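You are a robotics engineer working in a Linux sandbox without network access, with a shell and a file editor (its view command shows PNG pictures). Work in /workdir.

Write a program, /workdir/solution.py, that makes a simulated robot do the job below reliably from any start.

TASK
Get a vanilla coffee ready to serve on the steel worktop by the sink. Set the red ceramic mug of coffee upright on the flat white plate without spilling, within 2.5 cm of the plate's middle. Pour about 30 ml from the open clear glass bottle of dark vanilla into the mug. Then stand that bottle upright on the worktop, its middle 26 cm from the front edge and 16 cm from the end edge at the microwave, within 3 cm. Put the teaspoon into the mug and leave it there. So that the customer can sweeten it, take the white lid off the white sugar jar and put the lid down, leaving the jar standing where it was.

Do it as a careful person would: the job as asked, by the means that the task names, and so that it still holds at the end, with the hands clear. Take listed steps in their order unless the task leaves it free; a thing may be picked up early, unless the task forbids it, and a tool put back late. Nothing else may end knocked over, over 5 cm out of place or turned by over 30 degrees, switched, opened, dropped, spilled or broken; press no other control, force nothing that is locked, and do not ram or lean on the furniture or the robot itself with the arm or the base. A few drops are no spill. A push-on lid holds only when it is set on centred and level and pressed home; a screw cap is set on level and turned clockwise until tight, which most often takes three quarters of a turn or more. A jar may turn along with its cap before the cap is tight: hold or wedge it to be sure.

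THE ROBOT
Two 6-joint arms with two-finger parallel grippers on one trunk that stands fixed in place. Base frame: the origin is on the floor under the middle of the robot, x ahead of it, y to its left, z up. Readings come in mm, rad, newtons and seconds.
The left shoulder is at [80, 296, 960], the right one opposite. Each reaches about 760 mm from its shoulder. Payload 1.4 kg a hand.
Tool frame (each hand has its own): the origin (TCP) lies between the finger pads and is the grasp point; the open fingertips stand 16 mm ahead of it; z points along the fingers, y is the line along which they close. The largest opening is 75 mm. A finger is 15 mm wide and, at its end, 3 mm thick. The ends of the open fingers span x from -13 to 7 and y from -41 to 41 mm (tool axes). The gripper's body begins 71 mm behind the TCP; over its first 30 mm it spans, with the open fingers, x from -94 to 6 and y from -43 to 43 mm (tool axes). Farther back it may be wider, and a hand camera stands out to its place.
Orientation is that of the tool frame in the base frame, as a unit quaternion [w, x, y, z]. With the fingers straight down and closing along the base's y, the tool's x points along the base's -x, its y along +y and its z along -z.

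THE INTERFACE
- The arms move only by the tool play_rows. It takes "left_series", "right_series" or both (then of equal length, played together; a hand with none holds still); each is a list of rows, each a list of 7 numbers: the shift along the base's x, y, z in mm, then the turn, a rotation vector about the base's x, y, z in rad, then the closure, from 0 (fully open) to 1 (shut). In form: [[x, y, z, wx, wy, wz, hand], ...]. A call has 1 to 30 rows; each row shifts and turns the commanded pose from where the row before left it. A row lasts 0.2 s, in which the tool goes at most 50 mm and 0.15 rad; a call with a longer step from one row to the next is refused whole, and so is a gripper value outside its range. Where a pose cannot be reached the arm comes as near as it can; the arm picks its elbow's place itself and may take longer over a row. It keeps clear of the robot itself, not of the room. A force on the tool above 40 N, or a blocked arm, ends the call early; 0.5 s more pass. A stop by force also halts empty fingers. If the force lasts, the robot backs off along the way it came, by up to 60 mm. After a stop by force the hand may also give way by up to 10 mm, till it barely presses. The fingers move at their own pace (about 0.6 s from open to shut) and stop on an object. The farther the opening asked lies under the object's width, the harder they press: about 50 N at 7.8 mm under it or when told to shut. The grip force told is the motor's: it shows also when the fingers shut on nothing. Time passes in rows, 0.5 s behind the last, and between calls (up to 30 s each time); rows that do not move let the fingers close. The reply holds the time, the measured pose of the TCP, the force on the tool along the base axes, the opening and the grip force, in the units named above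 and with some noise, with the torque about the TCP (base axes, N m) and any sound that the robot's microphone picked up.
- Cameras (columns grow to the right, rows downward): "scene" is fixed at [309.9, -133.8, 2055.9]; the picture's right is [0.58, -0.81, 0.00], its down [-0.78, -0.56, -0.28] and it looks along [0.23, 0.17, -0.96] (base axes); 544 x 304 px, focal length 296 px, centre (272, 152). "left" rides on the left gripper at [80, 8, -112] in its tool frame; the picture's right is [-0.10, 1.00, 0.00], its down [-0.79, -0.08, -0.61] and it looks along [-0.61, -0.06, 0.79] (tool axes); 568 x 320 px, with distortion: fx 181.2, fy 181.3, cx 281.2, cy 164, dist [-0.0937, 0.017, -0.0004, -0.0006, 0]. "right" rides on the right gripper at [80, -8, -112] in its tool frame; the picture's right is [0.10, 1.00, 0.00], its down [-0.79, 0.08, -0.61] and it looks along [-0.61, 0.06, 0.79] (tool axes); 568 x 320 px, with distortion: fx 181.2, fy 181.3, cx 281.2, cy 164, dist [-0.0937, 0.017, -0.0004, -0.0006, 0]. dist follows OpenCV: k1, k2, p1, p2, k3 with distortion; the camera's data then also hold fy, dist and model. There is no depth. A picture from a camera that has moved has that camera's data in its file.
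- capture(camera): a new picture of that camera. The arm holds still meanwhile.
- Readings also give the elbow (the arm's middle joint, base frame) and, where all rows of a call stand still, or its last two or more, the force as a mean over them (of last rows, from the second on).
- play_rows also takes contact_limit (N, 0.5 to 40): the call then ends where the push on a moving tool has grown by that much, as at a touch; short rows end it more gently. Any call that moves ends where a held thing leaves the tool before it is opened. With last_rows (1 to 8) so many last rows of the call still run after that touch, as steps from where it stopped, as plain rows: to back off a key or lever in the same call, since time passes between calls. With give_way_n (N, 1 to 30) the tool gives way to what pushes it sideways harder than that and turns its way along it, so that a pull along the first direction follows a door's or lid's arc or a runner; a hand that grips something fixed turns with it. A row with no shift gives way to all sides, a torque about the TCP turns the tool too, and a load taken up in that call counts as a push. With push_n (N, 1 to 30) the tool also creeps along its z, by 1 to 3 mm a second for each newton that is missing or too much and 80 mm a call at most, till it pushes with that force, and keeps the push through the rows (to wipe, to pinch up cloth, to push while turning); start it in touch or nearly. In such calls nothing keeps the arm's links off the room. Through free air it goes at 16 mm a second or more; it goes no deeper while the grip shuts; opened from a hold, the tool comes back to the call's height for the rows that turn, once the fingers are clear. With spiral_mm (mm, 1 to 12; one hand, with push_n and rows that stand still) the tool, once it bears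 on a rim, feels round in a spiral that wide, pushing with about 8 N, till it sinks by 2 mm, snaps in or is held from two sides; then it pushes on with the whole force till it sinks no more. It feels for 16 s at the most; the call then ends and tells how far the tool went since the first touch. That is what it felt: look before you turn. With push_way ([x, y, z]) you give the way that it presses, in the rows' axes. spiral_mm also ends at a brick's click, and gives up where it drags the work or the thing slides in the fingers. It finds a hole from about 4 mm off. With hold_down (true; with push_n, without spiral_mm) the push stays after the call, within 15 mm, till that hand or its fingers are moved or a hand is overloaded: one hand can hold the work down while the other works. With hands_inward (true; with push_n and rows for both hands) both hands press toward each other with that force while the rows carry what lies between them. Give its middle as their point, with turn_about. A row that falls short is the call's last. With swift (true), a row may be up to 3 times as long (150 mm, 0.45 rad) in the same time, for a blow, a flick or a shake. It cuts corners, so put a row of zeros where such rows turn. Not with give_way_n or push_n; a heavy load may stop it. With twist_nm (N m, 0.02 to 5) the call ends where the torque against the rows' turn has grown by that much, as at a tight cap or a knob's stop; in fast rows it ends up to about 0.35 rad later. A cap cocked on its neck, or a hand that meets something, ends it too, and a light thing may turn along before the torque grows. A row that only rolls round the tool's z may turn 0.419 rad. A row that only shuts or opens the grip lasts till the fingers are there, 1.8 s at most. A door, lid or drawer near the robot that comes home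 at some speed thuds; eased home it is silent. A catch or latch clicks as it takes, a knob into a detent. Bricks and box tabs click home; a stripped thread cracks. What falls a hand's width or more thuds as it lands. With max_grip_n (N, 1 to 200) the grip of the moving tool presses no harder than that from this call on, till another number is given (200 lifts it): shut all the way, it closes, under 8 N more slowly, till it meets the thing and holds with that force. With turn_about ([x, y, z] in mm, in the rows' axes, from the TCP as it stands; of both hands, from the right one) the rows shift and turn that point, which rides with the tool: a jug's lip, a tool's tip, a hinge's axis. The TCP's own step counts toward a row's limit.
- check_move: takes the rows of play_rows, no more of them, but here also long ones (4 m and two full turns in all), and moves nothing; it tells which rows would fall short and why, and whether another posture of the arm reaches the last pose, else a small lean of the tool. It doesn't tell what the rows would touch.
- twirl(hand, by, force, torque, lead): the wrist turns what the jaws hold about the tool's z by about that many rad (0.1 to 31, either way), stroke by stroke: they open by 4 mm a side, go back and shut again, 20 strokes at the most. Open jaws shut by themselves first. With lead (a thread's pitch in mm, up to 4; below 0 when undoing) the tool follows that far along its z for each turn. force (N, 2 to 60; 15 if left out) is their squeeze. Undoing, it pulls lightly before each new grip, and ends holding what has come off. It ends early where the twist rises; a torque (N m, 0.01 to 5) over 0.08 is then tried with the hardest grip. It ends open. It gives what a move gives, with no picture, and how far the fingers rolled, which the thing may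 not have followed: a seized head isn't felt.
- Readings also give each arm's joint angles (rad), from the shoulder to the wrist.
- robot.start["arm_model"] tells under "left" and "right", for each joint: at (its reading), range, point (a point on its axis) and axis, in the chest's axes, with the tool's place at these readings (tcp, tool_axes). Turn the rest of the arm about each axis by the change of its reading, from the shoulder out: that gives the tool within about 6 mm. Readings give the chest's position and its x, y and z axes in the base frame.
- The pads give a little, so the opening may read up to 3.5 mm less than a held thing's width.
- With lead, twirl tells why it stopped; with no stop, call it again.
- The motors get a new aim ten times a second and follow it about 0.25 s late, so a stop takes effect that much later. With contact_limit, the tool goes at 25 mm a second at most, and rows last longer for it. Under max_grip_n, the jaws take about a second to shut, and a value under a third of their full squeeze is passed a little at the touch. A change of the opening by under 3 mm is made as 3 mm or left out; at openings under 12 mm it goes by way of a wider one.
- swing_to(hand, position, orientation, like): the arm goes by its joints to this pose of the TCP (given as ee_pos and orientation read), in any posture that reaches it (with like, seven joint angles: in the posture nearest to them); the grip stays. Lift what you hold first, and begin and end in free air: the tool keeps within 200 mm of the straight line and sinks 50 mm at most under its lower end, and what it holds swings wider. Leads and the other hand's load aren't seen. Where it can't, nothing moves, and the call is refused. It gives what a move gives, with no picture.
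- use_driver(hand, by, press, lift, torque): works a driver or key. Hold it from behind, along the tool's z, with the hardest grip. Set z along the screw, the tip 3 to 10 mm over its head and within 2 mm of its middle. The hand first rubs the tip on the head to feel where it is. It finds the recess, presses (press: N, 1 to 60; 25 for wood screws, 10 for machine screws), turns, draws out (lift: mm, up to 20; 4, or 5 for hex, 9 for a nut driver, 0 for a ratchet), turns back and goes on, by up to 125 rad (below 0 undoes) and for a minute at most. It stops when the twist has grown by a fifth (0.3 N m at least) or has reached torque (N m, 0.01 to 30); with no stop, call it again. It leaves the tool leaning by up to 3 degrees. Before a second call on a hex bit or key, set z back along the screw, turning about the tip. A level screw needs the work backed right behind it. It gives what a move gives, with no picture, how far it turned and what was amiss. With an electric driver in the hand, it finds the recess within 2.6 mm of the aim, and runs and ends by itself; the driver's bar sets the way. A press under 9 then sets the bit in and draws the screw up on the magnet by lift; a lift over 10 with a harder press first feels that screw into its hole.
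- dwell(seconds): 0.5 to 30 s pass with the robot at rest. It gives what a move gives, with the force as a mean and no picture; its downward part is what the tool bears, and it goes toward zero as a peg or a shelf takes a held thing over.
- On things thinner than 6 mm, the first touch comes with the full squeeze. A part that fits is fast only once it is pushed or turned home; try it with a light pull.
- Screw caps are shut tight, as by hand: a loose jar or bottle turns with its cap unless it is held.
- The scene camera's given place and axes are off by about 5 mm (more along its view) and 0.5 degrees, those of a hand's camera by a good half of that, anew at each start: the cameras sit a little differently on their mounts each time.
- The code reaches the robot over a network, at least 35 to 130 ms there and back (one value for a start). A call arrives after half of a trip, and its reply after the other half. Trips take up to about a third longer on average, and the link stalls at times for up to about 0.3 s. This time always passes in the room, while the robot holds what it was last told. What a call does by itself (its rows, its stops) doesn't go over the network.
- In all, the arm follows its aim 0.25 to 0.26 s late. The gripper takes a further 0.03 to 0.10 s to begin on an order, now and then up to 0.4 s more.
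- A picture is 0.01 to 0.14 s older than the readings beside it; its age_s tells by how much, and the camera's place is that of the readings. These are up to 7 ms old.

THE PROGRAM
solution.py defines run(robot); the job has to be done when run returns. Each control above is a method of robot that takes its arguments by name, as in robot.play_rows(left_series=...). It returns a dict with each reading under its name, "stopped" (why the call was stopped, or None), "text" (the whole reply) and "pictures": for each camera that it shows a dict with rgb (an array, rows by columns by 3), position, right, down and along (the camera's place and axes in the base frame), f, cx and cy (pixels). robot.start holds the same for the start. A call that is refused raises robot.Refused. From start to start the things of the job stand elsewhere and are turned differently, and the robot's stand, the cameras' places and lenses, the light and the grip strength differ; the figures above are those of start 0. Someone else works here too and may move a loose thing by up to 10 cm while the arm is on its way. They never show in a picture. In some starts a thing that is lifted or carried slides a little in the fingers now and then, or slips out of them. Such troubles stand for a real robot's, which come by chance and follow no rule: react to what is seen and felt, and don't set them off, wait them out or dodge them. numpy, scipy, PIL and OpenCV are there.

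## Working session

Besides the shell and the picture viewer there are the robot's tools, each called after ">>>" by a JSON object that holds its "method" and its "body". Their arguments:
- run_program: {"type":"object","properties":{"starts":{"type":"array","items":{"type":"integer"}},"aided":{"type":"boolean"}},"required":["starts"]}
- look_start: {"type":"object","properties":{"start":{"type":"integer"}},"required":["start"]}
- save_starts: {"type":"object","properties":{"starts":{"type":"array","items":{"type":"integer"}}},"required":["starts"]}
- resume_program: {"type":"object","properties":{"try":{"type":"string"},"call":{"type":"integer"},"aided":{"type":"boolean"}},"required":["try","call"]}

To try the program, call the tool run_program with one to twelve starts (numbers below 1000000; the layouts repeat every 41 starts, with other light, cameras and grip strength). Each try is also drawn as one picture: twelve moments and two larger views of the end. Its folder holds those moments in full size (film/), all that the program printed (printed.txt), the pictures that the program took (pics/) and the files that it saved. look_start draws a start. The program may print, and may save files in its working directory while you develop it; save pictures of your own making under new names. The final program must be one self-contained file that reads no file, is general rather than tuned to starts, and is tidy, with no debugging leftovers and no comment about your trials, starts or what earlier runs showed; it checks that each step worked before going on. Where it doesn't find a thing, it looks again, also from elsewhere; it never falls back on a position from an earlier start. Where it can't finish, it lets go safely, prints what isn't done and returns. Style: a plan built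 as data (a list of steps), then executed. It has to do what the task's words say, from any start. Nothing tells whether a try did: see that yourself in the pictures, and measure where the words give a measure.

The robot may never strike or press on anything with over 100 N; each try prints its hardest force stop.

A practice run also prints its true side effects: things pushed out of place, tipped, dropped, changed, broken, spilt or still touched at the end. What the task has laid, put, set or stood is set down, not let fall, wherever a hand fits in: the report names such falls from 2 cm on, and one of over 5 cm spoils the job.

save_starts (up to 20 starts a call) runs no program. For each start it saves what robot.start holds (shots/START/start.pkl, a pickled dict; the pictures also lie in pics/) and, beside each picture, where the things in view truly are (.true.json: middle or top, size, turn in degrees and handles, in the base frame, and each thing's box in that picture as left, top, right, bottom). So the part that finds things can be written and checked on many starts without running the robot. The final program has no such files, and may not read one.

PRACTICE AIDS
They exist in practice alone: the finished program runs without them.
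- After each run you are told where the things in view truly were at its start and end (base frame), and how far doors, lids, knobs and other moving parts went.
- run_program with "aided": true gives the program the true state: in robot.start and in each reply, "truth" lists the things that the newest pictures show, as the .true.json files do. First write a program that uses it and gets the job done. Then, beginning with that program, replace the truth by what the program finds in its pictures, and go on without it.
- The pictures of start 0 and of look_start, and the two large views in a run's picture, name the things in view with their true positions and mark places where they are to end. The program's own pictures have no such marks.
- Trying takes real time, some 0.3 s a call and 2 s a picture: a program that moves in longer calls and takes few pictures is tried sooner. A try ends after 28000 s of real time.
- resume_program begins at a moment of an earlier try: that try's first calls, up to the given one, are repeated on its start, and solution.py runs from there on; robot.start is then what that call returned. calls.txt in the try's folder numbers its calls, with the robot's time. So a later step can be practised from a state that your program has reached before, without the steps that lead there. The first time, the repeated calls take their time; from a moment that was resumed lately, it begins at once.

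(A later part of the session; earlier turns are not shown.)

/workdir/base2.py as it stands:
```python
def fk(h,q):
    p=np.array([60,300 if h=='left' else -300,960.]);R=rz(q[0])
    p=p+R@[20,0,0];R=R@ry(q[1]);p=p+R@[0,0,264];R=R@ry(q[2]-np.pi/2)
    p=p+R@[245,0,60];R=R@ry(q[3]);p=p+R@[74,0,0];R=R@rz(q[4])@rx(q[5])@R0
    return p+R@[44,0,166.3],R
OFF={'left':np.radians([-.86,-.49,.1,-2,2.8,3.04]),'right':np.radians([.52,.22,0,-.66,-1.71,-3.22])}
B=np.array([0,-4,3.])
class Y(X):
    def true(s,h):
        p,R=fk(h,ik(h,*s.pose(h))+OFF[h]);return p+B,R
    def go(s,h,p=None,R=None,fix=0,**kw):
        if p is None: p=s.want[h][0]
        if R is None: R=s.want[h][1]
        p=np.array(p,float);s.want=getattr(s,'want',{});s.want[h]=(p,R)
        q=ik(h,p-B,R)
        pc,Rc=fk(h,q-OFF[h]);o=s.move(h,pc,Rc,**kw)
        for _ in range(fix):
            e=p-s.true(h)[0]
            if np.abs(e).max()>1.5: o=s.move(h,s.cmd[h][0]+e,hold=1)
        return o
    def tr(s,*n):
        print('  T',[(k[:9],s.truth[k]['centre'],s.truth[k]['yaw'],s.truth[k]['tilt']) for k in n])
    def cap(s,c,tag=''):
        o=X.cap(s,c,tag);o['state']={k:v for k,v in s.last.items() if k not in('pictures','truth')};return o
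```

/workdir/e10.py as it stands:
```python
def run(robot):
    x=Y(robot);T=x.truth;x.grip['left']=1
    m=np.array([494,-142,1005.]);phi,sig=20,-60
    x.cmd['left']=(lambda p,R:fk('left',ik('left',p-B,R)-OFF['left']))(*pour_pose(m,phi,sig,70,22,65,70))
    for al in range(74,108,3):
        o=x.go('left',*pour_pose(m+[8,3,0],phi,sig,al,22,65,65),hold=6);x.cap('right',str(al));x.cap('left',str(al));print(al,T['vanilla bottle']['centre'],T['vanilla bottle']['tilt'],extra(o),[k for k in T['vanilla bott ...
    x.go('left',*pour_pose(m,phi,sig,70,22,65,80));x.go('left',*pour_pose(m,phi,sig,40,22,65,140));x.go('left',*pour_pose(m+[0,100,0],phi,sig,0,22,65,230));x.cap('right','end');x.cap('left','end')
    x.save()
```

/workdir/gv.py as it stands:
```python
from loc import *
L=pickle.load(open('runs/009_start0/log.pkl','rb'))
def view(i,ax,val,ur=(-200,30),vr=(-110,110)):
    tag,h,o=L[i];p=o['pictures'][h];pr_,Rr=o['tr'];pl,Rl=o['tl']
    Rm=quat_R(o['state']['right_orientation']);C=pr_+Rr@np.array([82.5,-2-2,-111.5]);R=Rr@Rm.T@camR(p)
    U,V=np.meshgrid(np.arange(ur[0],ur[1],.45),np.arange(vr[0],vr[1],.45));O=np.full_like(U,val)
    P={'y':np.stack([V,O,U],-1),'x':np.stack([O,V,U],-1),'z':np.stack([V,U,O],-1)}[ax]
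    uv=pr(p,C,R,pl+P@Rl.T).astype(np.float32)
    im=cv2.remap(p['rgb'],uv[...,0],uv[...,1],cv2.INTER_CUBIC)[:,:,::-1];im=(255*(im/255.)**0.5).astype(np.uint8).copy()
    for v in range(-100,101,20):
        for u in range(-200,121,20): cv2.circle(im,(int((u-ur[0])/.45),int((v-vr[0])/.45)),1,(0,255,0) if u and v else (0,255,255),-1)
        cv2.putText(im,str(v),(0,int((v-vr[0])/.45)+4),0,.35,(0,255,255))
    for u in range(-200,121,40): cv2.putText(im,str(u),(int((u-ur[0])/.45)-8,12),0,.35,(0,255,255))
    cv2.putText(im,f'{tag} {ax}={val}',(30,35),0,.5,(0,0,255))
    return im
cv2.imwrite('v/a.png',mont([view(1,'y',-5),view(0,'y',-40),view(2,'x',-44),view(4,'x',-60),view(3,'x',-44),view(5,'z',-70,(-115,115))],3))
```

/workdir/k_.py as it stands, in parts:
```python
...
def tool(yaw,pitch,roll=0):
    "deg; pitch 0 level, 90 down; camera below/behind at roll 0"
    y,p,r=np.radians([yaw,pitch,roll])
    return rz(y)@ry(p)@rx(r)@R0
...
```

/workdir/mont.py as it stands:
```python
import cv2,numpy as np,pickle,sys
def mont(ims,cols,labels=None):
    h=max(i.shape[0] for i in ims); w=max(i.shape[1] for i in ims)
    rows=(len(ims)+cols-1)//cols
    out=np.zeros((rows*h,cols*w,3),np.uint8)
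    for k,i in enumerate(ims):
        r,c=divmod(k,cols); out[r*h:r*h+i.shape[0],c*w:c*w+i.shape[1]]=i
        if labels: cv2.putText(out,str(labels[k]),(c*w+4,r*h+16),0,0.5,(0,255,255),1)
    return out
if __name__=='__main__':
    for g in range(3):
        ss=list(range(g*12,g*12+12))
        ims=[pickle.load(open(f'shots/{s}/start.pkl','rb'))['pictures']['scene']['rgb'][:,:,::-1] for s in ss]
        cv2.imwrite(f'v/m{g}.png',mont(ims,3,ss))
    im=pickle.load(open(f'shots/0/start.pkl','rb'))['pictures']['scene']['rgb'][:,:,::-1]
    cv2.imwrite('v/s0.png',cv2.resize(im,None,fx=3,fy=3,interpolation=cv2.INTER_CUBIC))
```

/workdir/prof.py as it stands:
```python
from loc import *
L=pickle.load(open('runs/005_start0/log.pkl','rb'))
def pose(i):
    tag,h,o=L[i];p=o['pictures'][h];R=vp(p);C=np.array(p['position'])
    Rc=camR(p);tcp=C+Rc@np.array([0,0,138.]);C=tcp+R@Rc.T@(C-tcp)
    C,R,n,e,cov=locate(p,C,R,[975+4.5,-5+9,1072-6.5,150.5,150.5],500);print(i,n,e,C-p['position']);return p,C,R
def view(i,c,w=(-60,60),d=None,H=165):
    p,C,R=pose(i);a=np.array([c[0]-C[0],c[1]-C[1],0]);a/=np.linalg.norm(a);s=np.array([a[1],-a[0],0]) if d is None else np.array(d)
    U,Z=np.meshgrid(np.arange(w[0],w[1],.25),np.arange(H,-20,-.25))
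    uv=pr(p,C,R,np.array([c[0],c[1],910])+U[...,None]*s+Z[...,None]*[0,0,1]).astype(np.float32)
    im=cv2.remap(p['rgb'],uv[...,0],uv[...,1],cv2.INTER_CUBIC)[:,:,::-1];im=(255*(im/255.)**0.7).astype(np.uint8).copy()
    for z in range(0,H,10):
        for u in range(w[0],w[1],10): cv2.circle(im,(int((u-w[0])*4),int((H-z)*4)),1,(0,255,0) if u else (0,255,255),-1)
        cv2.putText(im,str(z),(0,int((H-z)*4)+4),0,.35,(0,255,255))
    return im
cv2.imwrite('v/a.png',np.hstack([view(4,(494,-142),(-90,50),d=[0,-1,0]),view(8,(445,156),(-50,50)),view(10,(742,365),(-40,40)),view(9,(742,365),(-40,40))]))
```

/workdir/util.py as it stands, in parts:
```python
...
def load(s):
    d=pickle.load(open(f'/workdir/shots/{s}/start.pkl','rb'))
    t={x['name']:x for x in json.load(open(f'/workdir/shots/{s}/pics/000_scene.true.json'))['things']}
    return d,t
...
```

View /workdir/v/b.png

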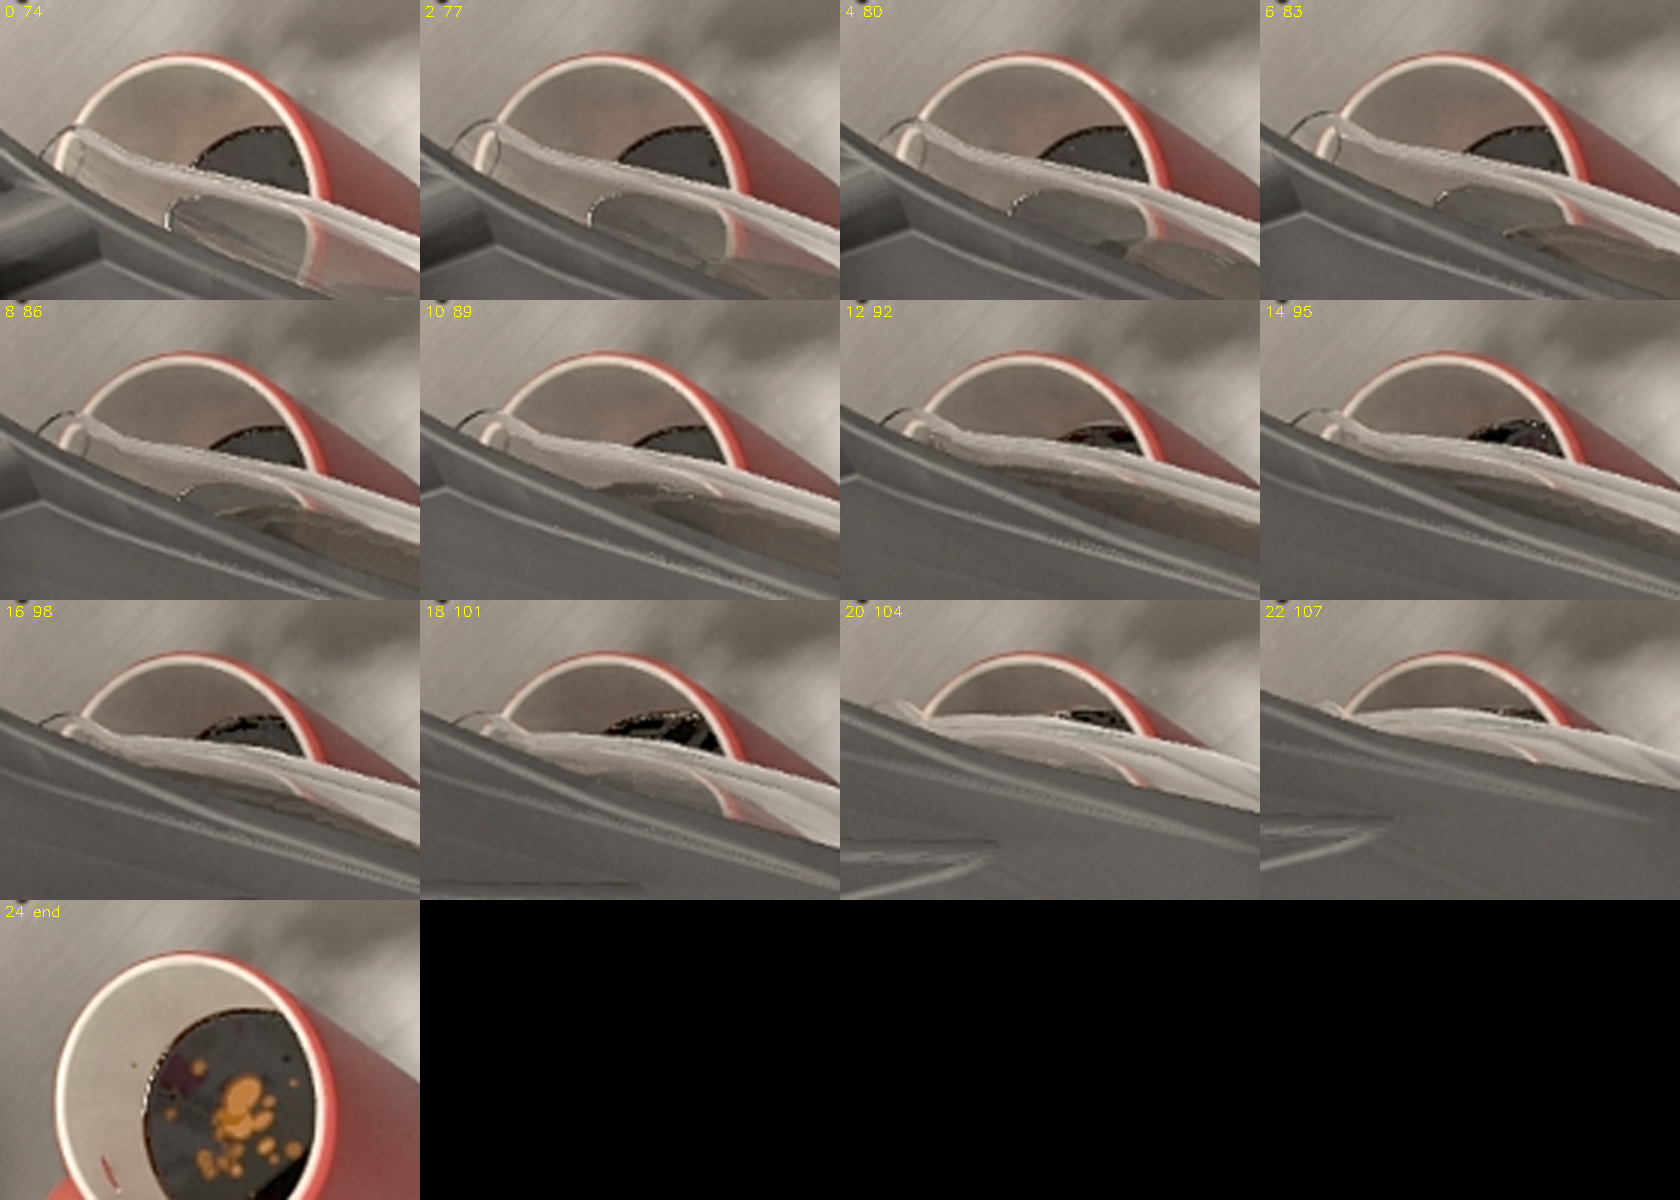

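View /workdir/v/a.png

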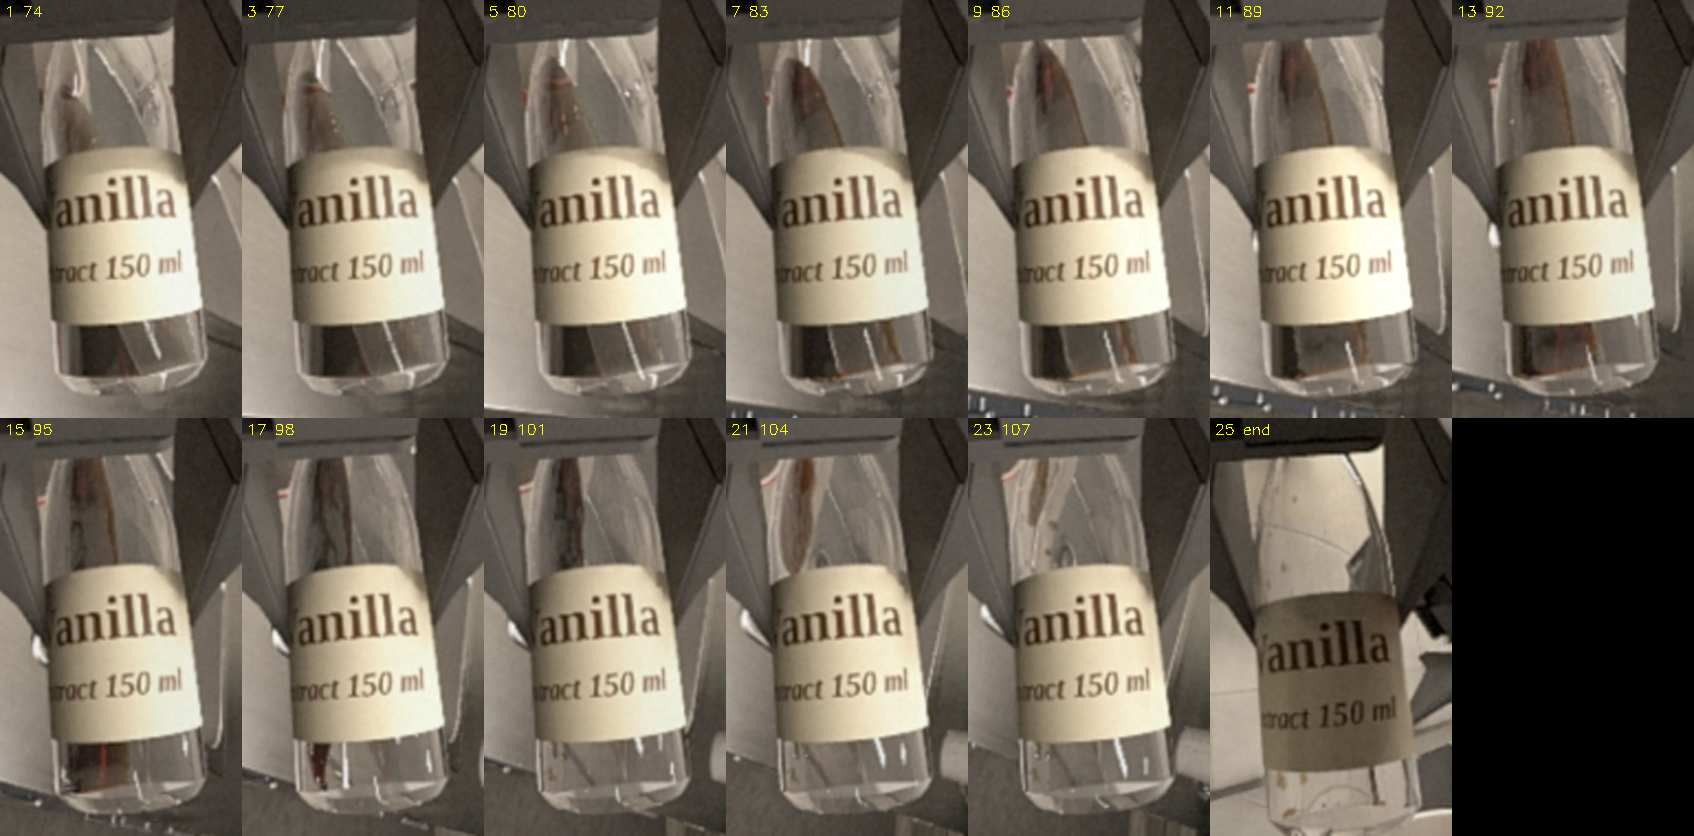

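```bash
cd /workdir; cat util.py vp.py tbl.py; sed -n 1,30p fit1.py; python - <<'E'
from util import *
s,t=load(0)
print(t.keys() if hasattr(t,'keys') else type(t))
for k in list(t)[:20]: print(k,t[k])
print({k:(v if k not in('pictures','text','arm_model') else '') for k,v in s.items()})
E
```

```text
import cv2,numpy as np,pickle,json
from mont import mont
def load(s):
    d=pickle.load(open(f'/workdir/shots/{s}/start.pkl','rb'))
    t={x['name']:x for x in json.load(open(f'/workdir/shots/{s}/pics/000_scene.true.json'))['things']}
    return d,t
def proj(p,P):
    P=np.asarray(P,float)-p['position']
    x=P@np.asarray(p['right']);y=P@np.asarray(p['down']);z=P@np.asarray(p['along'])
    x=x/z;y=y/z
    if 'dist' in p:
        k1,k2,p1,p2,k3=p['dist'];r2=x*x+y*y;g=1+k1*r2+k2*r2*r2+k3*r2**3
        x,y=x*g+2*p1*x*y+p2*(r2+2*x*x),y*g+p1*(r2+2*y*y)+2*p2*x*y
    return np.stack([p['f']*x+p['cx'],p.get('fy',p['f'])*y+p['cy']],-1)
def ortho(p,x0,x1,y0,y1,z,res):
    xs=np.arange(x1,x0,-res);ys=np.arange(y1,y0,-res)
    X,Y=np.meshgrid(xs,ys,indexing='ij')
    uv=proj(p,np.stack([X,Y,np.full_like(X,z)],-1)).astype(np.float32)
    return cv2.remap(p['rgb'],uv[...,0],uv[...,1],cv2.INTER_LINEAR)
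import cv2,numpy as np,pickle,sys
from kin import *
from util import proj,mont
def camR(p):
    M=np.stack([p['right'],p['down'],p['along']],1);u,_,v=np.linalg.svd(M);return u@v
def distort(p,x,y):
    k1,k2,p1,p2,k3=p['dist'];r2=x*x+y*y;g=1+k1*r2+k2*r2*r2+k3*r2**3
    return (p['f']*(x*g+2*p1*x*y+p2*(r2+2*x*x))+p['cx'],p['fy']*(y*g+p1*(r2+2*y*y)+2*p2*x*y)+p['cy'])
F=200;W,H=760,440
def flat(p):
    x,y=np.meshgrid((np.arange(W)-W/2)/F,(np.arange(H)-H/2)/F)
    u,v=distort(p,x,y);h,w=p['rgb'].shape[:2]
    g=p['rgb'].astype(np.float32).mean(2)
    g=cv2.remap(g,u.astype(np.float32),v.astype(np.float32),cv2.INTER_CUBIC,borderMode=cv2.BORDER_REPLICATE)
    return g,(u>2)&(u<w-3)&(v>2)&(v<h-3)
def segs(p):
    g,ok=flat(p)
    l=np.log(np.maximum(cv2.GaussianBlur(g,(0,0),0.6),0)+25)
    d=l-cv2.GaussianBlur(l,(0,0),6)
    im=np.clip(128+200*np.tanh(d*4)*0.63,0,255).astype(np.uint8)
    S=cv2.createLineSegmentDetector(cv2.LSD_REFINE_STD,scale=0.8).detect(im)[0].reshape(-1,2,2).astype(float)
    L=np.linalg.norm(S[:,0]-S[:,1],axis=1);m=S.mean(1).round().astype(int)
    keep=(L>12)&ok[m[:,1].clip(0,H-1),m[:,0].clip(0,W-1)]
    return S[keep],im
def vp(p,R0=None,ret=False):
    S,im=segs(p)
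    r=np.concatenate([(S-[W/2,H/2])/F,np.ones(S.shape[:2]+(1,))],-1)
    n=np.cross(r[:,0],r[:,1]);n/=np.linalg.norm(n,axis=1)[:,None]
    L=np.linalg.norm(S[:,0]-S[:,1],axis=1)
    R=camR(p) if R0 is None else R0
    mid=r.mean(1);mid/=np.linalg.norm(mid,axis=1)[:,None]
    w0=np.minimum(L,120)**2
    for sig in (6,4,3,2,1.5,1,.7,.5,.5,.4,.4,.4):
        N=n@R.T;sn=np.sqrt(np.maximum(1-(mid@R.T)**2,0.05));E=N/sn;k=np.abs(E).argmin(1);i=np.arange(len(k));e=E[i,k]
        s=np.hypot(np.radians(sig),0.25/L)
        w=w0/(1+(e/s)**2)**2
        J=np.cross(N,np.eye(3)[k])/sn[i,k][:,None]
        A=J.T@(J*w[:,None])
        R=rot(-np.linalg.solve(A+1e-3*np.eye(3),J.T@(w*e)))@R
    if ret: return R,S,k,w/w0,im,A
    return R
if __name__=='__main__':
    np.set_printoptions(precision=2,suppress=True,linewidth=200)
    L=pickle.load(open(sys.argv[1]+'/log.pkl','rb'));ims=[]
    for i,(tag,c,o) in enumerate(L):
        if c=='scene': continue
        p=o['pictures'][c];R,S,k,w,im,A=vp(p,ret=True)
        print(i,c,np.degrees(Ro.from_matrix(R@camR(p).T).as_rotvec()),np.sqrt(np.linalg.eigvalsh(A)).round(0),end=' | ' if i%2 else '\n')
        if i in(1,4,25,28):
            im=cv2.cvtColor(im,cv2.COLOR_GRAY2BGR)
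            for s_,k_,w_ in zip(S,k,w):
                cv2.line(im,tuple(s_[0].astype(int)),tuple(s_[1].astype(int)),[(0,0,255),(0,255,0),(255,0,0)][k_] if w_>0.3 else (0,255,255),1)
            ims.append(im[::-1,::-1])
    cv2.imwrite('v/a.png',mont(ims,2))
import json,pickle,sys
for s in range(60):
    t={x['name']:x for x in json.load(open(f'shots/{s}/pics/000_scene.true.json'))['things']}
    d=pickle.load(open(f'shots/{s}/start.pkl','rb'))
    o=f'{s:2d} '
    for n in ['mug','side plate','vanilla bottle','teaspoon','sugar jar','brown vanilla cap']:
        if n in t:
            x=t[n]; o+=f"{n[:5]} {x['centre'][0]:.0f},{x['centre'][1]:.0f} y{x['yaw']:.0f} | "
        else: o+=n+' NONE | '
    for n in t:
        if 'worktop' in n: o+=f"{n[:6]} {t[n]['top']} {t[n]['size']} {t[n]['yaw']}"
    print(o)
print()
for s in range(60):
    t={x['name']:x for x in json.load(open(f'shots/{s}/pics/000_scene.true.json'))['things']}
    d=pickle.load(open(f'shots/{s}/start.pkl','rb'))
    print(s,[(n[:8],x.get('size')) for n,x in t.items() if 'worktop' not in n], d['pictures']['scene']['position'], d['chest position'],d['left_ee_pos'])
from vp import *
from scipy.optimize import least_squares
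np.set_printoptions(precision=2,suppress=True,linewidth=200)
def qof(h,st):
    j=st[h+'_joint angles'];s=1 if h=='left' else -1
    return np.array([-s*j[0],j[1],j[3],j[4],s*(j[5]-np.pi/2),-s*j[6]])
def fk(h,q,full=False):
    p=np.array([60,300 if h=='left' else -300,960.]);R=rz(q[0]);O=[p];A=[R[:,2]]
    p=p+R@[20,0,0];O.append(p);A.append(R[:,1]);R=R@ry(q[1])
    p=p+R@[0,0,264];O.append(p);A.append(R[:,1]);R=R@ry(q[2]-np.pi/2)
    p=p+R@[245,0,60];O.append(p);A.append(R[:,1]);R=R@ry(q[3])
    p=p+R@[74,0,0];O.append(p);A.append(R[:,2]);R=R@rz(q[4]);O.append(p);A.append(R[:,0]);R=R@rx(q[5])@R0
    p=p+R@[44,0,166.3]
    return (p,R,np.array(O),np.array(A)) if full else (p,R)
def quat_R(q): return Ro.from_quat([q[1],q[2],q[3],q[0]]).as_matrix()
def logv(R): return Ro.from_matrix(R).as_rotvec()
if __name__=='__main__':
  for run in ('runs/006_start0','runs/006_start31'):
    L=pickle.load(open(run+'/log.pkl','rb'))
    for h in('left','right'):
        D=[]
        for tag,c,o in L:
            if c!=h: continue
            p=o['pictures'][c];st=o['state'];q=qof(h,st);pf,Rf=fk(h,q)
            Rm=quat_R(st[h+'_orientation']);pm=np.array(st[h+'_ee_pos'])
            D.append((q,Rm.T@camR(p),vp(p),Rm,pf-pm,np.degrees(logv(Rf@Rm.T)),Rm.T@(p['position']-pm)))
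        print(run,h,'fk err',np.abs([d[4] for d in D]).max(0),np.abs([d[5] for d in D]).max(0),'cam',np.mean([d[6] for d in D],0),np.std([d[6] for d in D],0))
        def res(x):
            return np.concatenate([np.degrees(logv(d[2]@(fk(h,d[0]+np.radians([x[0],0,0,x[1],x[2],x[3]]))[1]@rot(np.radians(x[4:7]))@d[1]).T)) for d in D]+[x[4:7]*0.5])
        r=least_squares(res,np.zeros(7),loss='soft_l1',f_scale=0.3)
dict_keys(['mug', 'side plate', 'vanilla bottle', 'left back counter worktop', 'teaspoon', 'sugar jar', 'white sugar lid', 'brown vanilla cap', 'back counter cupboard door'])
mug {'name': 'mug', 'centre': [494.0, -123.0, 957.0], 'size': [116.0, 78.0, 95.0], 'yaw': 90.0, 'tilt': 0, 'foot_top_z': [910.0, 1005.0], 'handles': [[494.0, -69.0, 965.0]], 'box': [289, 184, 319, 210]}
side plate {'name': 'side plate', 'centre': [637.0, 115.0, 920.0], 'size': [200.0, 197.0, 20.0], 'yaw': -99.0, 'tilt': 0, 'foot_top_z': [910.0, 930.0], 'box': [248, 110, 298, 157]}
vanilla bottle {'name': 'vanilla bottle', 'centre': [742.0, 365.0, 987.0], 'size': [50.0, 50.0, 154.0], 'yaw': -108.0, 'tilt': 0, 'foot_top_z': [910.0, 1064.0], 'box': [232, 61, 246, 89]}
left back counter worktop {'name': 'left back counter worktop', 'top': [662.0, 123.0, 910.0], 'size': [747.0, 596.0], 'yaw': -90.0}
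teaspoon {'name': 'teaspoon', 'centre': [444.0, 26.0, 917.0], 'size': [140.0, 29.0, 14.0], 'yaw': 35.0, 'tilt': 0, 'foot_top_z': [910.0, 924.0], 'handles': [[428.0, 15.0, 917.0]], 'box': [259, 167, 266, 203]}
sugar jar {'name': 'sugar jar', 'centre': [445.0, 156.0, 978.0], 'size': [64.0, 64.0, 135.0], 'yaw': -84.0, 'tilt': 0, 'foot_top_z': [910.0, 1045.0], 'box': [228, 158, 244, 173]}
white sugar lid {'name': 'white sugar lid', 'centre': [445.0, 156.0, 1044.0], 'size': [67.0, 67.0, 31.0], 'yaw': -84.0, 'tilt': 0, 'foot_top_z': [1029.0, 1060.0], 'box': [222, 147, 242, 167]}
brown vanilla cap {'name': 'brown vanilla cap', 'centre': [500.0, 430.0, 918.0], 'size': [29.0, 29.0, 16.0], 'yaw': 90.0, 'tilt': 0, 'foot_top_z': [910.0, 926.0], 'box': [189, 113, 196, 121]}
back counter cupboard door {'name': 'back counter cupboard door', 'centre': [401.0, 178.0, 515.0], 'handles': [[354.0, -76.0, 756.0]], 'moves': 'turns', 'axis': [0.0, 0.0, -1.0], 'pivot': [392.0, 478.0, 514.0], 'now': 0.0, 'shut_open': [0.0, 94.0]}
{'stopped': None, 'text': '', 'time': 0.0, 'left_ee_pos': [299.1, 245.9, 884.5], 'left_orientation': [0.001, -0.001, 1.0, 0.003], 'left_contact_force': [-0.3, -0.1, 0.3], 'left_ft_torque': [0.0, -0.04, -0.01], 'left_opening': 75.0, 'left_finger_force': 0.1, 'left_joint angles': [0.192, 0.133, 0.0, 2.072, 0.935, 1.576, 0.192], 'left_elbow': [114.0, 289.9, 1222.0], 'right_ee_pos': [299.8, -243.3, 884.3], 'right_orientation': [0.003, -0.004, 1.0, -0.003], 'right_contact_force': [1.0, 0.4, 0.0], 'right_ft_torque': [0.04, -0.01, 0.03], 'right_opening': 75.0, 'right_finger_force': 0.1, 'right_joint angles': [0.202, 0.133, 0.0, 2.072, 0.93, 1.578, 0.194], 'right_elbow': [114.0, -289.0, 1221.9], 'chest position': [0.1, 0.0, 960.2], 'chest axes': [[1.0, 0.0, 0.0], [0.0, 1.0, 0.0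], [0.0, 0.0, 1.0]], 'pictures': '', 'arm_model': ''}
```

```bash
cd /workdir; cat > lay.py <<'E'
import json,pickle,glob,numpy as np
def layout(s):
    T={}
    for ss in (s,s+41):
        for f in glob.glob(f'/workdir/shots/{ss}/pics/*.true.json'):
            for x in json.load(open(f))['things']: T.setdefault(x['name'],x)
    return T
if __name__=='__main__':
    for s in range(41):
        T=layout(s);d=pickle.load(open(f'shots/{s}/start.pkl','rb'))
        c=T.get('brown vanilla cap')
        o=f"{s:2d} "+(f"{c['centre'][0]-150:.0f},{c['centre'][1]+70:.0f}" if c else '???')+' '
        for n in ['mug','side plate','vanilla bottle','teaspoon','sugar jar']:
            x=T.get(n)
            o+=f"|{x['centre'][0]:.0f},{x['centre'][1]-(19 if n=='mug' else 0):.0f}"+(f" y{x['yaw']:.0f}" if n=='teaspoon' else '') if x else '|none'
        print(o,np.round(d['left_ee_pos'],-1)[[0,2]].astype(int))
E
python lay.py
```

```text
 0 350,500 |494,-142|637,115|742,365|444,26 y35|445,156 [300 880]
 1 300,350 |536,-287|530,-42|669,230|346,-144 y-101|463,185 [ 310 1030]
 2 300,450 |615,-291|530,-80|587,216|421,-264 y76|499,147 [ 310 1030]
 3 350,400 |562,-318|657,-40|778,281|393,-164 y-53|597,152 [300 890]
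 4 450,500 |566,-199|680,16|765,177|534,-10 y-87|577,259 [400 890]
 5 350,400 |519,-292|630,-32|603,126|426,-104 y-136|498,173 [300 890]
 6 350,200 |679,-414|580,-212|749,91|402,-156 y146|435,44 [310 880]
 7 300,350 |536,-233|530,-38|594,115|396,-219 y115|400,183 [ 310 1030]
 8 450,600 |546,-133|705,56|666,362|487,71 y-86|564,294 [310 890]
 9 300,350 |523,-301|611,-90|818,141|367,-164 y19|565,76 [ 310 1030]
10 350,300 |646,-342|619,-140|794,73|463,-331 y-74|444,3 [300 880]
11 350,400 |651,-323|561,-45|683,111|408,-70 y101|493,114 [300 880]
12 350,400 |666,-318|580,-89|601,145|441,-272 y-134|505,203 [300 880]
13 350,400 |681,-314|637,-40|682,149|415,-187 y-64|448,131 [300 890]
14 300,450 |497,-295|527,-73|662,236|344,-212 y122|468,150 [ 310 1030]
15 350,400 |609,-292|589,-16|709,278|437,24 y93|435,246 [300 890]
16 350,400 |491,-284|580,-93|595,91|386,-153 y-114|431,-23 [300 890]
17 350,300 |691,-434|597,-229|657,64|435,-330 y107|403,-115 [300 890]
18 350,600 |604,-144|580,64|696,383|364,8 y-89|396,155 [290 880]
19 300,350 |596,-340|617,-90|703,220|398,-165 y-20|450,190 [ 310 1030]
20 350,400 |526,-319|571,-128|675,151|436,-241 y95|467,48 [300 880]
21 350,400 |653,-334|580,-124|709,135|423,-257 y-108|425,-76 [300 890]
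22 300,350 |512,-271|530,-58|618,257|385,-225 y-96|392,162 [ 310 1030]
23 300,250 |681,-414|561,-190|683,29|342,-157 y107|466,-2 [ 310 1030]
24 300,450 |602,-245|530,-21|646,263|360,-98 y-115|393,203 [ 310 1030]
25 350,300 |471,-453|580,-234|773,10|420,-294 y-180|408,-188 [300 880]
26 300,350 |600,-319|545,-55|541,99|362,-230 y-168|379,154 [ 310 1030]
27 300,250 |620,-458|613,-190|790,46|395,-260 y150|438,-99 [ 310 1030]
28 300,400 |536,-269|530,-5|624,274|393,-193 y88|395,240 [ 310 1030]
29 350,400 |533,-294|698,-47|662,146|490,-66 y43|491,88 [310 890]
30 350,300 |659,-401|560,-154|757,4|377,-171 y-83|567,60 [300 890]
31 350,600 |627,-86|619,160|752,462|431,52 y22|433,228 [300 890]
32 350,350 |629,-363|616,-124|728,119|425,-225 y43|436,1 [300 890]
33 300,350 |498,-376|530,-131|574,34|321,-169 y-82|472,77 [ 310 1030]
34 300,350 |583,-309|445,15|680,203|414,-237 y-163|467,198 [ 300 1030]
35 300,450 |645,-289|530,-62|708,183|363,-223 y21|508,168 [ 310 1030]
36 300,350 |548,-327|526,-78|647,142|337,-147 y-77|389,105 [ 310 1030]
37 350,200 |709,-430|679,-240|747,-34|562,-418 y-43|504,-140 [310 880]
38 300,550 |478,-122|618,110|804,303|360,119 y-148|428,214 [ 310 1030]
39 350,400 |526,-332|580,-83|630,169|437,-156 y-96|395,166 [290 890]
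40 300,400 |633,-258|618,-40|638,240|353,-160 y-174|400,176 [ 310 1030]
```

```bash
cd /workdir; ls runs/014_start0 runs/014_start0/film runs/012_start0; python - <<'E'
import cv2,glob
f=sorted(glob.glob('runs/014_start0/film/*'));print(cv2.imread(f[0]).shape)
E
```

```text
runs/012_start0:
calls.txt
film
film.png
log.pkl
pics
printed.txt
solution.py

runs/014_start0:
calls.txt
film
film.png
log.pkl
pics
printed.txt
solution.py

runs/014_start0/film:
00_0s.png
01_8s.png
02_14s.png
03_20s.png
04_25s.png
05_31s.png
06_36s.png
07_43s.png
08_49s.png
09_56s.png
10_61s.png
11_63s.png
(400, 640, 3)
```

```bash
cd /workdir; python - <<'E'
import cv2,glob
from mont import mont
f=sorted(glob.glob('runs/014_start0/film/*'))
cv2.imwrite('v/a.png',mont([cv2.resize(cv2.imread(f[i]),None,fx=1.3,fy=1.3,interpolation=cv2.INTER_CUBIC) for i in (0,3,6,10)],2))
E
```

```text
(no output)
```

View /workdir/v/a.png

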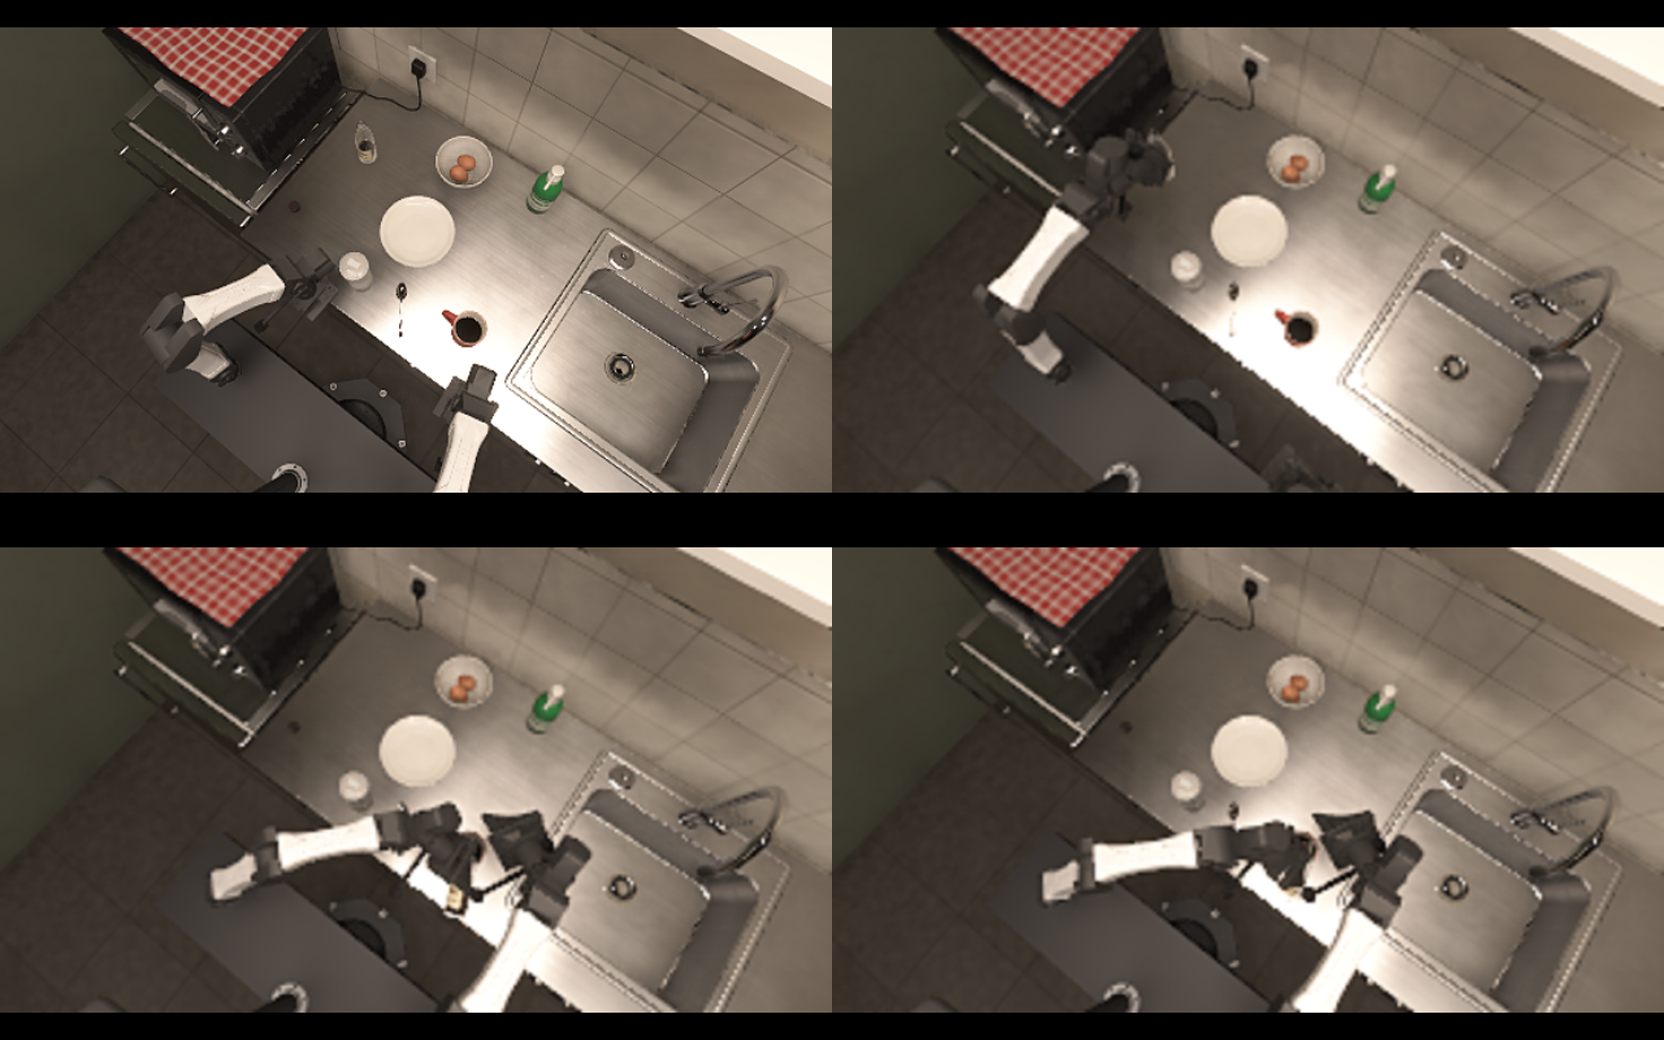

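```bash
cd /workdir; mkdir -p old src; mv e?.py e10.py e9lib.py base.py base2.py fit2.py gv.py k0.py o1.py prof.py wall.py tbl.py loc.pkl old/ 2>/dev/null
cat > src/a_geo.py <<'E'
"""Gets a vanilla coffee ready to serve: mug on the plate, vanilla, spoon, sugar jar opened.

Lengths are in mm and angles in degrees. A pose is a 4 x 4 matrix in the base frame, and
most functions take whole arrays of poses. A ball is a row (x, y, z, radius).
"""
from collections import namedtuple
from dataclasses import dataclass, field, replace

import cv2
import numpy as np
from numpy.linalg import inv, norm
from scipy import ndimage
from scipy.optimize import least_squares
from scipy.sparse.csgraph import dijkstra
from scipy.spatial.distance import cdist
from scipy.spatial.transform import Rotation


class Trouble(Exception):
    """Something did not go as planned; the step may be tried again."""


# ---------------------------------------------------------------- geometry

def sin(angle):
    return np.sin(np.radians(angle))


def cos(angle):
    return np.cos(np.radians(angle))


def bearing(x, y):
    return np.degrees(np.arctan2(y, x))


def wrap(angle):
    return (angle + 180) % 360 - 180


def columns(*values):
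    return np.stack(np.broadcast_arrays(*values), -1).astype(float)


def combos(*ranges):
    """Every combination of the ranges' values, as one flat array per range."""
    return [values.ravel() for values in np.meshgrid(*ranges, indexing="ij")]


def turn(axis, angle):
    """Poses that turn about x, y or z (axis 0, 1 or 2)."""
    pose = np.tile(np.eye(4), np.shape(angle) + (1, 1))
    i, j = (axis + 1) % 3, (axis + 2) % 3
    pose[..., i, i] = pose[..., j, j] = cos(angle)
    pose[..., j, i] = sin(angle)
    pose[..., i, j] = -sin(angle)
    return pose


def shift(x=0, y=0, z=0):
    offset = columns(x, y, z)
    pose = np.tile(np.eye(4), offset.shape[:-1] + (1, 1))
    pose[..., :3, 3] = offset
    return pose


def twist(vector):
    """The pose that turns by a rotation vector."""
    pose = np.eye(4)
    pose[:3, :3] = Rotation.from_rotvec(np.array(vector, float), degrees=True).as_matrix()
    return pose


def rotation_between(first, second):
    """The rotation vectors, about the base's axes, that lead from first to second."""
    change = second[..., :3, :3] @ first[..., :3, :3].swapaxes(-1, -2)
    return Rotation.from_matrix(change).as_rotvec(degrees=True)


def origin(pose):
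    return pose[..., :3, 3]


def placed(pose, points):
    """Points or balls that are given in a pose's frame, in the base frame."""
    moved = points[..., :3] @ pose[..., :3, :3].swapaxes(-1, -2) + pose[..., None, :3, 3]
    rest = np.broadcast_to(points[..., 3:], moved.shape[:-1] + (points.shape[-1] - 3,))
    return np.concatenate([moved, rest], -1)


def straight(first, second, count=9):
    """Poses evenly along the straight way from one pose to another."""
    spin, step = rotation_between(first, second), origin(second) - origin(first)
    shares = np.linspace(0, 1, count)
    poses = np.array([twist(share * spin) @ first for share in shares])
    poses[:, :3, 3] = origin(first) + shares[:, None] * step
    return poses


def aimed(yaw, pitch, roll=0):
    """Tool orientations: pitch 0 is level, 90 is down; at roll 0 the camera hangs below."""
    return turn(2, yaw) @ turn(1, pitch) @ turn(0, roll) @ turn(1, 90)


# ---------------------------------------------------------------- the arms' build

SIDES = {"left": 1, "right": -1}
LOWEST = np.array([-147.8, -88.0, 2.0, -88.0, -88.0, -118.0])
HIGHEST = np.array([147.8, 118.0, 175.0, 88.0, 88.0, 118.0])
FLANGE = turn(1, 90) @ shift(44, 0, 166.3)
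WIDEST = 75.0


def arm_base(side):
    return np.array([60.0, 300.0 * SIDES[side], 960.0])


def joint_frames(side, joints):
    """The poses of the six joints and of the tool."""
    links = [(shift(*arm_base(side)), 2), (shift(20), 1), (shift(z=264) @ turn(1, -90), 1),
             (shift(245, 0, 60), 1), (shift(74), 2), (shift(), 0)]
    frames = [np.eye(4)]
    for index, (link, axis) in enumerate(links):
        frames.append(frames[-1] @ link @ turn(axis, joints[..., index]))
    return frames[1:] + [frames[-1] @ FLANGE]


def tool_pose(side, joints):
    return joint_frames(side, joints)[-1]


def solve_joints(side, pose):
    """The joints for tool poses, and how far they lie inside their limits (below 0: no way)."""
    wrist = pose @ inv(FLANGE)
    x, y, z = np.moveaxis(origin(wrist) - arm_base(side), -1, 0)
    swing = bearing(x, y)
    rest = turn(2, -swing) @ wrist
    pitch = bearing(rest[..., 0, 0], -rest[..., 2, 0])
    yaw = np.degrees(np.arcsin(np.clip(rest[..., 1, 0], -1, 1)))
    roll = bearing(rest[..., 1, 1], -rest[..., 1, 2])
    out, up = np.hypot(x, y) - 20 - 74 * cos(pitch), z + 74 * sin(pitch)
    upper, fore, span = 264, np.hypot(245, 60), np.hypot(out, up)
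    bend = np.clip((upper ** 2 + span ** 2 - fore ** 2) / (2 * upper * span), -1, 1)
    shoulder = bearing(up, out) - np.degrees(np.arccos(bend))
    slope = bearing(out - upper * sin(shoulder), upper * cos(shoulder) - up) + bearing(245, 60)
    joints = columns(swing, shoulder, slope - shoulder + 90, pitch - slope, yaw, roll)
    room = np.minimum(joints - LOWEST, HIGHEST - joints).min(-1)
    return joints, np.minimum(room, upper + fore - span)


def finger_balls(opening):
    outline = [(5, 14, 3), (-4, 14, 3), (4, 0, 6), (-17, 0, 6), (2, -18, 10), (-15, -18, 10),
               (-33, -18, 10), (-1, -36, 16), (-25, -36, 16), (-48, -36, 16), (-70, -50, 14),
               (-89, -57, 14), (-5, -57, 24), (-38, -57, 24)]
    return np.array([(x, sign * (opening + thick) / 2, z, thick / 2 + 1)
                     for sign in (-1, 1) for x, z, thick in outline])


def palm_balls(side):
    """The gripper's body, motor and camera, in the tool frame."""
    plate = [(x, y, -80, 13) for x in (-84, -57, -30, -4) for y in (-33, 0, 33)]
    motor = [(-44, 0, -110, 30), (-44, 0, -140, 32), (-44, 0, -166, 36), (-85, 0, -95, 15)]
    camera = [(80, 8 * SIDES[side], -120, 19), (50, 0, -122, 8), (20, 0, -122, 8)]
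    return np.array(plate + motor + camera, float)


def arm_balls(side, joints, opening, extra=np.zeros((0, 4))):
    """Balls that fill the fingers, the palm, the links and whatever else rides on the tool."""
    frames = joint_frames(side, joints)
    upper = np.array([(0, 0, z, 40.0) for z in (90, 150, 210, 264)])
    fore = np.array([(x, 0, 55, 38.0) for x in (0, 50, 100, 150, 200, 245)])
    return np.concatenate([
        placed(frames[6], np.vstack([finger_balls(opening), palm_balls(side)])),
        placed(frames[1], upper), placed(frames[2], fore),
        placed(frames[3], np.array([(40, 0, 20, 38.0), (74, 0, 45, 36.0)])),
        placed(frames[6], extra)], -2)
E
cat > t0.py <<'E'
exec(open('src/a_geo.py').read())
from util import load
np.set_printoptions(precision=3,suppress=True,linewidth=200)
for s in (0,1,4,17):
    d,t=load(s)
    for h in SIDES:
        j=np.degrees(d[h+'_joint angles']);k=SIDES[h]
        q=np.array([-k*j[0],j[1],j[3],j[4],k*(j[5]-90),-k*j[6]])
        T=tool_pose(h,q);p=d['pictures'][h]
        C=np.eye(4);C[:3]=np.stack([p['right'],p['down'],p['along'],p['position']],1)
        print(s,h,origin(T)-d[h+'_ee_pos'],solve_joints(h,T)[0]-q,(inv(T)@C)[:3].T.ravel())
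print({k:v for k,v in p.items() if k!='rgb'})
for z in (1100,1150,1200,1250,1300):
    o=[]
    for r in (100,150,200,250,300,350,400,450):
        P=np.arange(0,91,1.);m=solve_joints('left',shift(60+r,300,z)@aimed(0,P))[1]
        o.append(P[m>3].max() if (m>3).any() else -1)
    print(z,o)
E
python t0.py
```

```text
0 left [ 0.069 -0.065 -0.08 ] [-0.  0. -0.  0. -0. -0.] [  -0.097    0.995   -0.      -0.787   -0.077   -0.612   -0.609   -0.059    0.791   80.184    7.902 -111.849]
0 right [ 0.06  -0.143 -0.106] [ 0. -0.  0.  0. -0.  0.] [   0.098    0.995   -0.001   -0.787    0.077   -0.612   -0.609    0.061    0.791   79.446   -8.767 -112.485]
1 left [-0.184  0.043 -0.059] [-0.  0. -0.  0.  0. -0.] [  -0.097    0.995    0.      -0.786   -0.076   -0.613   -0.61    -0.06     0.79    79.877    7.962 -111.789]
1 right [-0.491 -0.087  0.   ] [ 0.  0. -0.  0.  0.  0.] [   0.099    0.995    0.001   -0.786    0.079   -0.613   -0.61     0.06     0.79    80.234   -8.75  -112.494]
4 left [-0.341 -0.262 -0.017] [-0. -0. -0.  0.  0. -0.] [  -0.098    0.995   -0.002   -0.785   -0.079   -0.614   -0.611   -0.059    0.789   80.294    8.121 -111.838]
4 right [-0.261 -0.013  0.317] [ 0.  0. -0.  0.  0.  0.] [   0.098    0.995   -0.001   -0.786    0.076   -0.614   -0.611    0.061    0.79    79.024   -8.692 -112.151]
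17 left [ 0.054  0.242 -0.105] [ 0.  0.  0. -0.  0.  0.] [  -0.098    0.995   -0.      -0.787   -0.078   -0.611   -0.609   -0.06     0.791   80.406    7.953 -111.787]
17 right [ 0.42  -0.259 -0.008] [-0. -0. -0.  0.  0. -0.] [   0.098    0.995   -0.001   -0.788    0.077   -0.611   -0.608    0.061    0.792   79.748   -8.493 -112.436]
{'position': array([ 220.3, -253.9,  996.3]), 'right': array([-0.096,  0.995, -0.004]), 'down': array([0.782, 0.078, 0.618]), 'along': array([ 0.615,  0.057, -0.786]), 'f': 181.2, 'cx': 281.2, 'cy': 164.0, 'fy': 181.3, 'dist': array([-0.094,  0.017, -0.   , -0.001,  0.   ]), 'model': 'radial', 'age_s': 0.036}
1100 [np.float64(50.0), np.float64(61.0), np.float64(67.0), np.float64(70.0), np.float64(70.0), np.float64(69.0), np.float64(65.0), np.float64(60.0)]
1150 [np.float64(40.0), np.float64(49.0), np.float64(56.0), np.float64(59.0), np.float64(60.0), np.float64(59.0), np.float64(56.0), np.float64(51.0)]
1200 [-1, np.float64(40.0), np.float64(45.0), np.float64(49.0), np.float64(50.0), np.float64(49.0), np.float64(46.0), np.float64(41.0)]
1250 [-1, np.float64(31.0), np.float64(36.0), np.float64(39.0), np.float64(40.0), np.float64(39.0), np.float64(36.0), np.float64(30.0)]
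1300 [-1, np.float64(22.0), np.float64(26.0), np.float64(29.0), np.float64(30.0), np.float64(28.0), np.float64(24.0), np.float64(20.0)]
```

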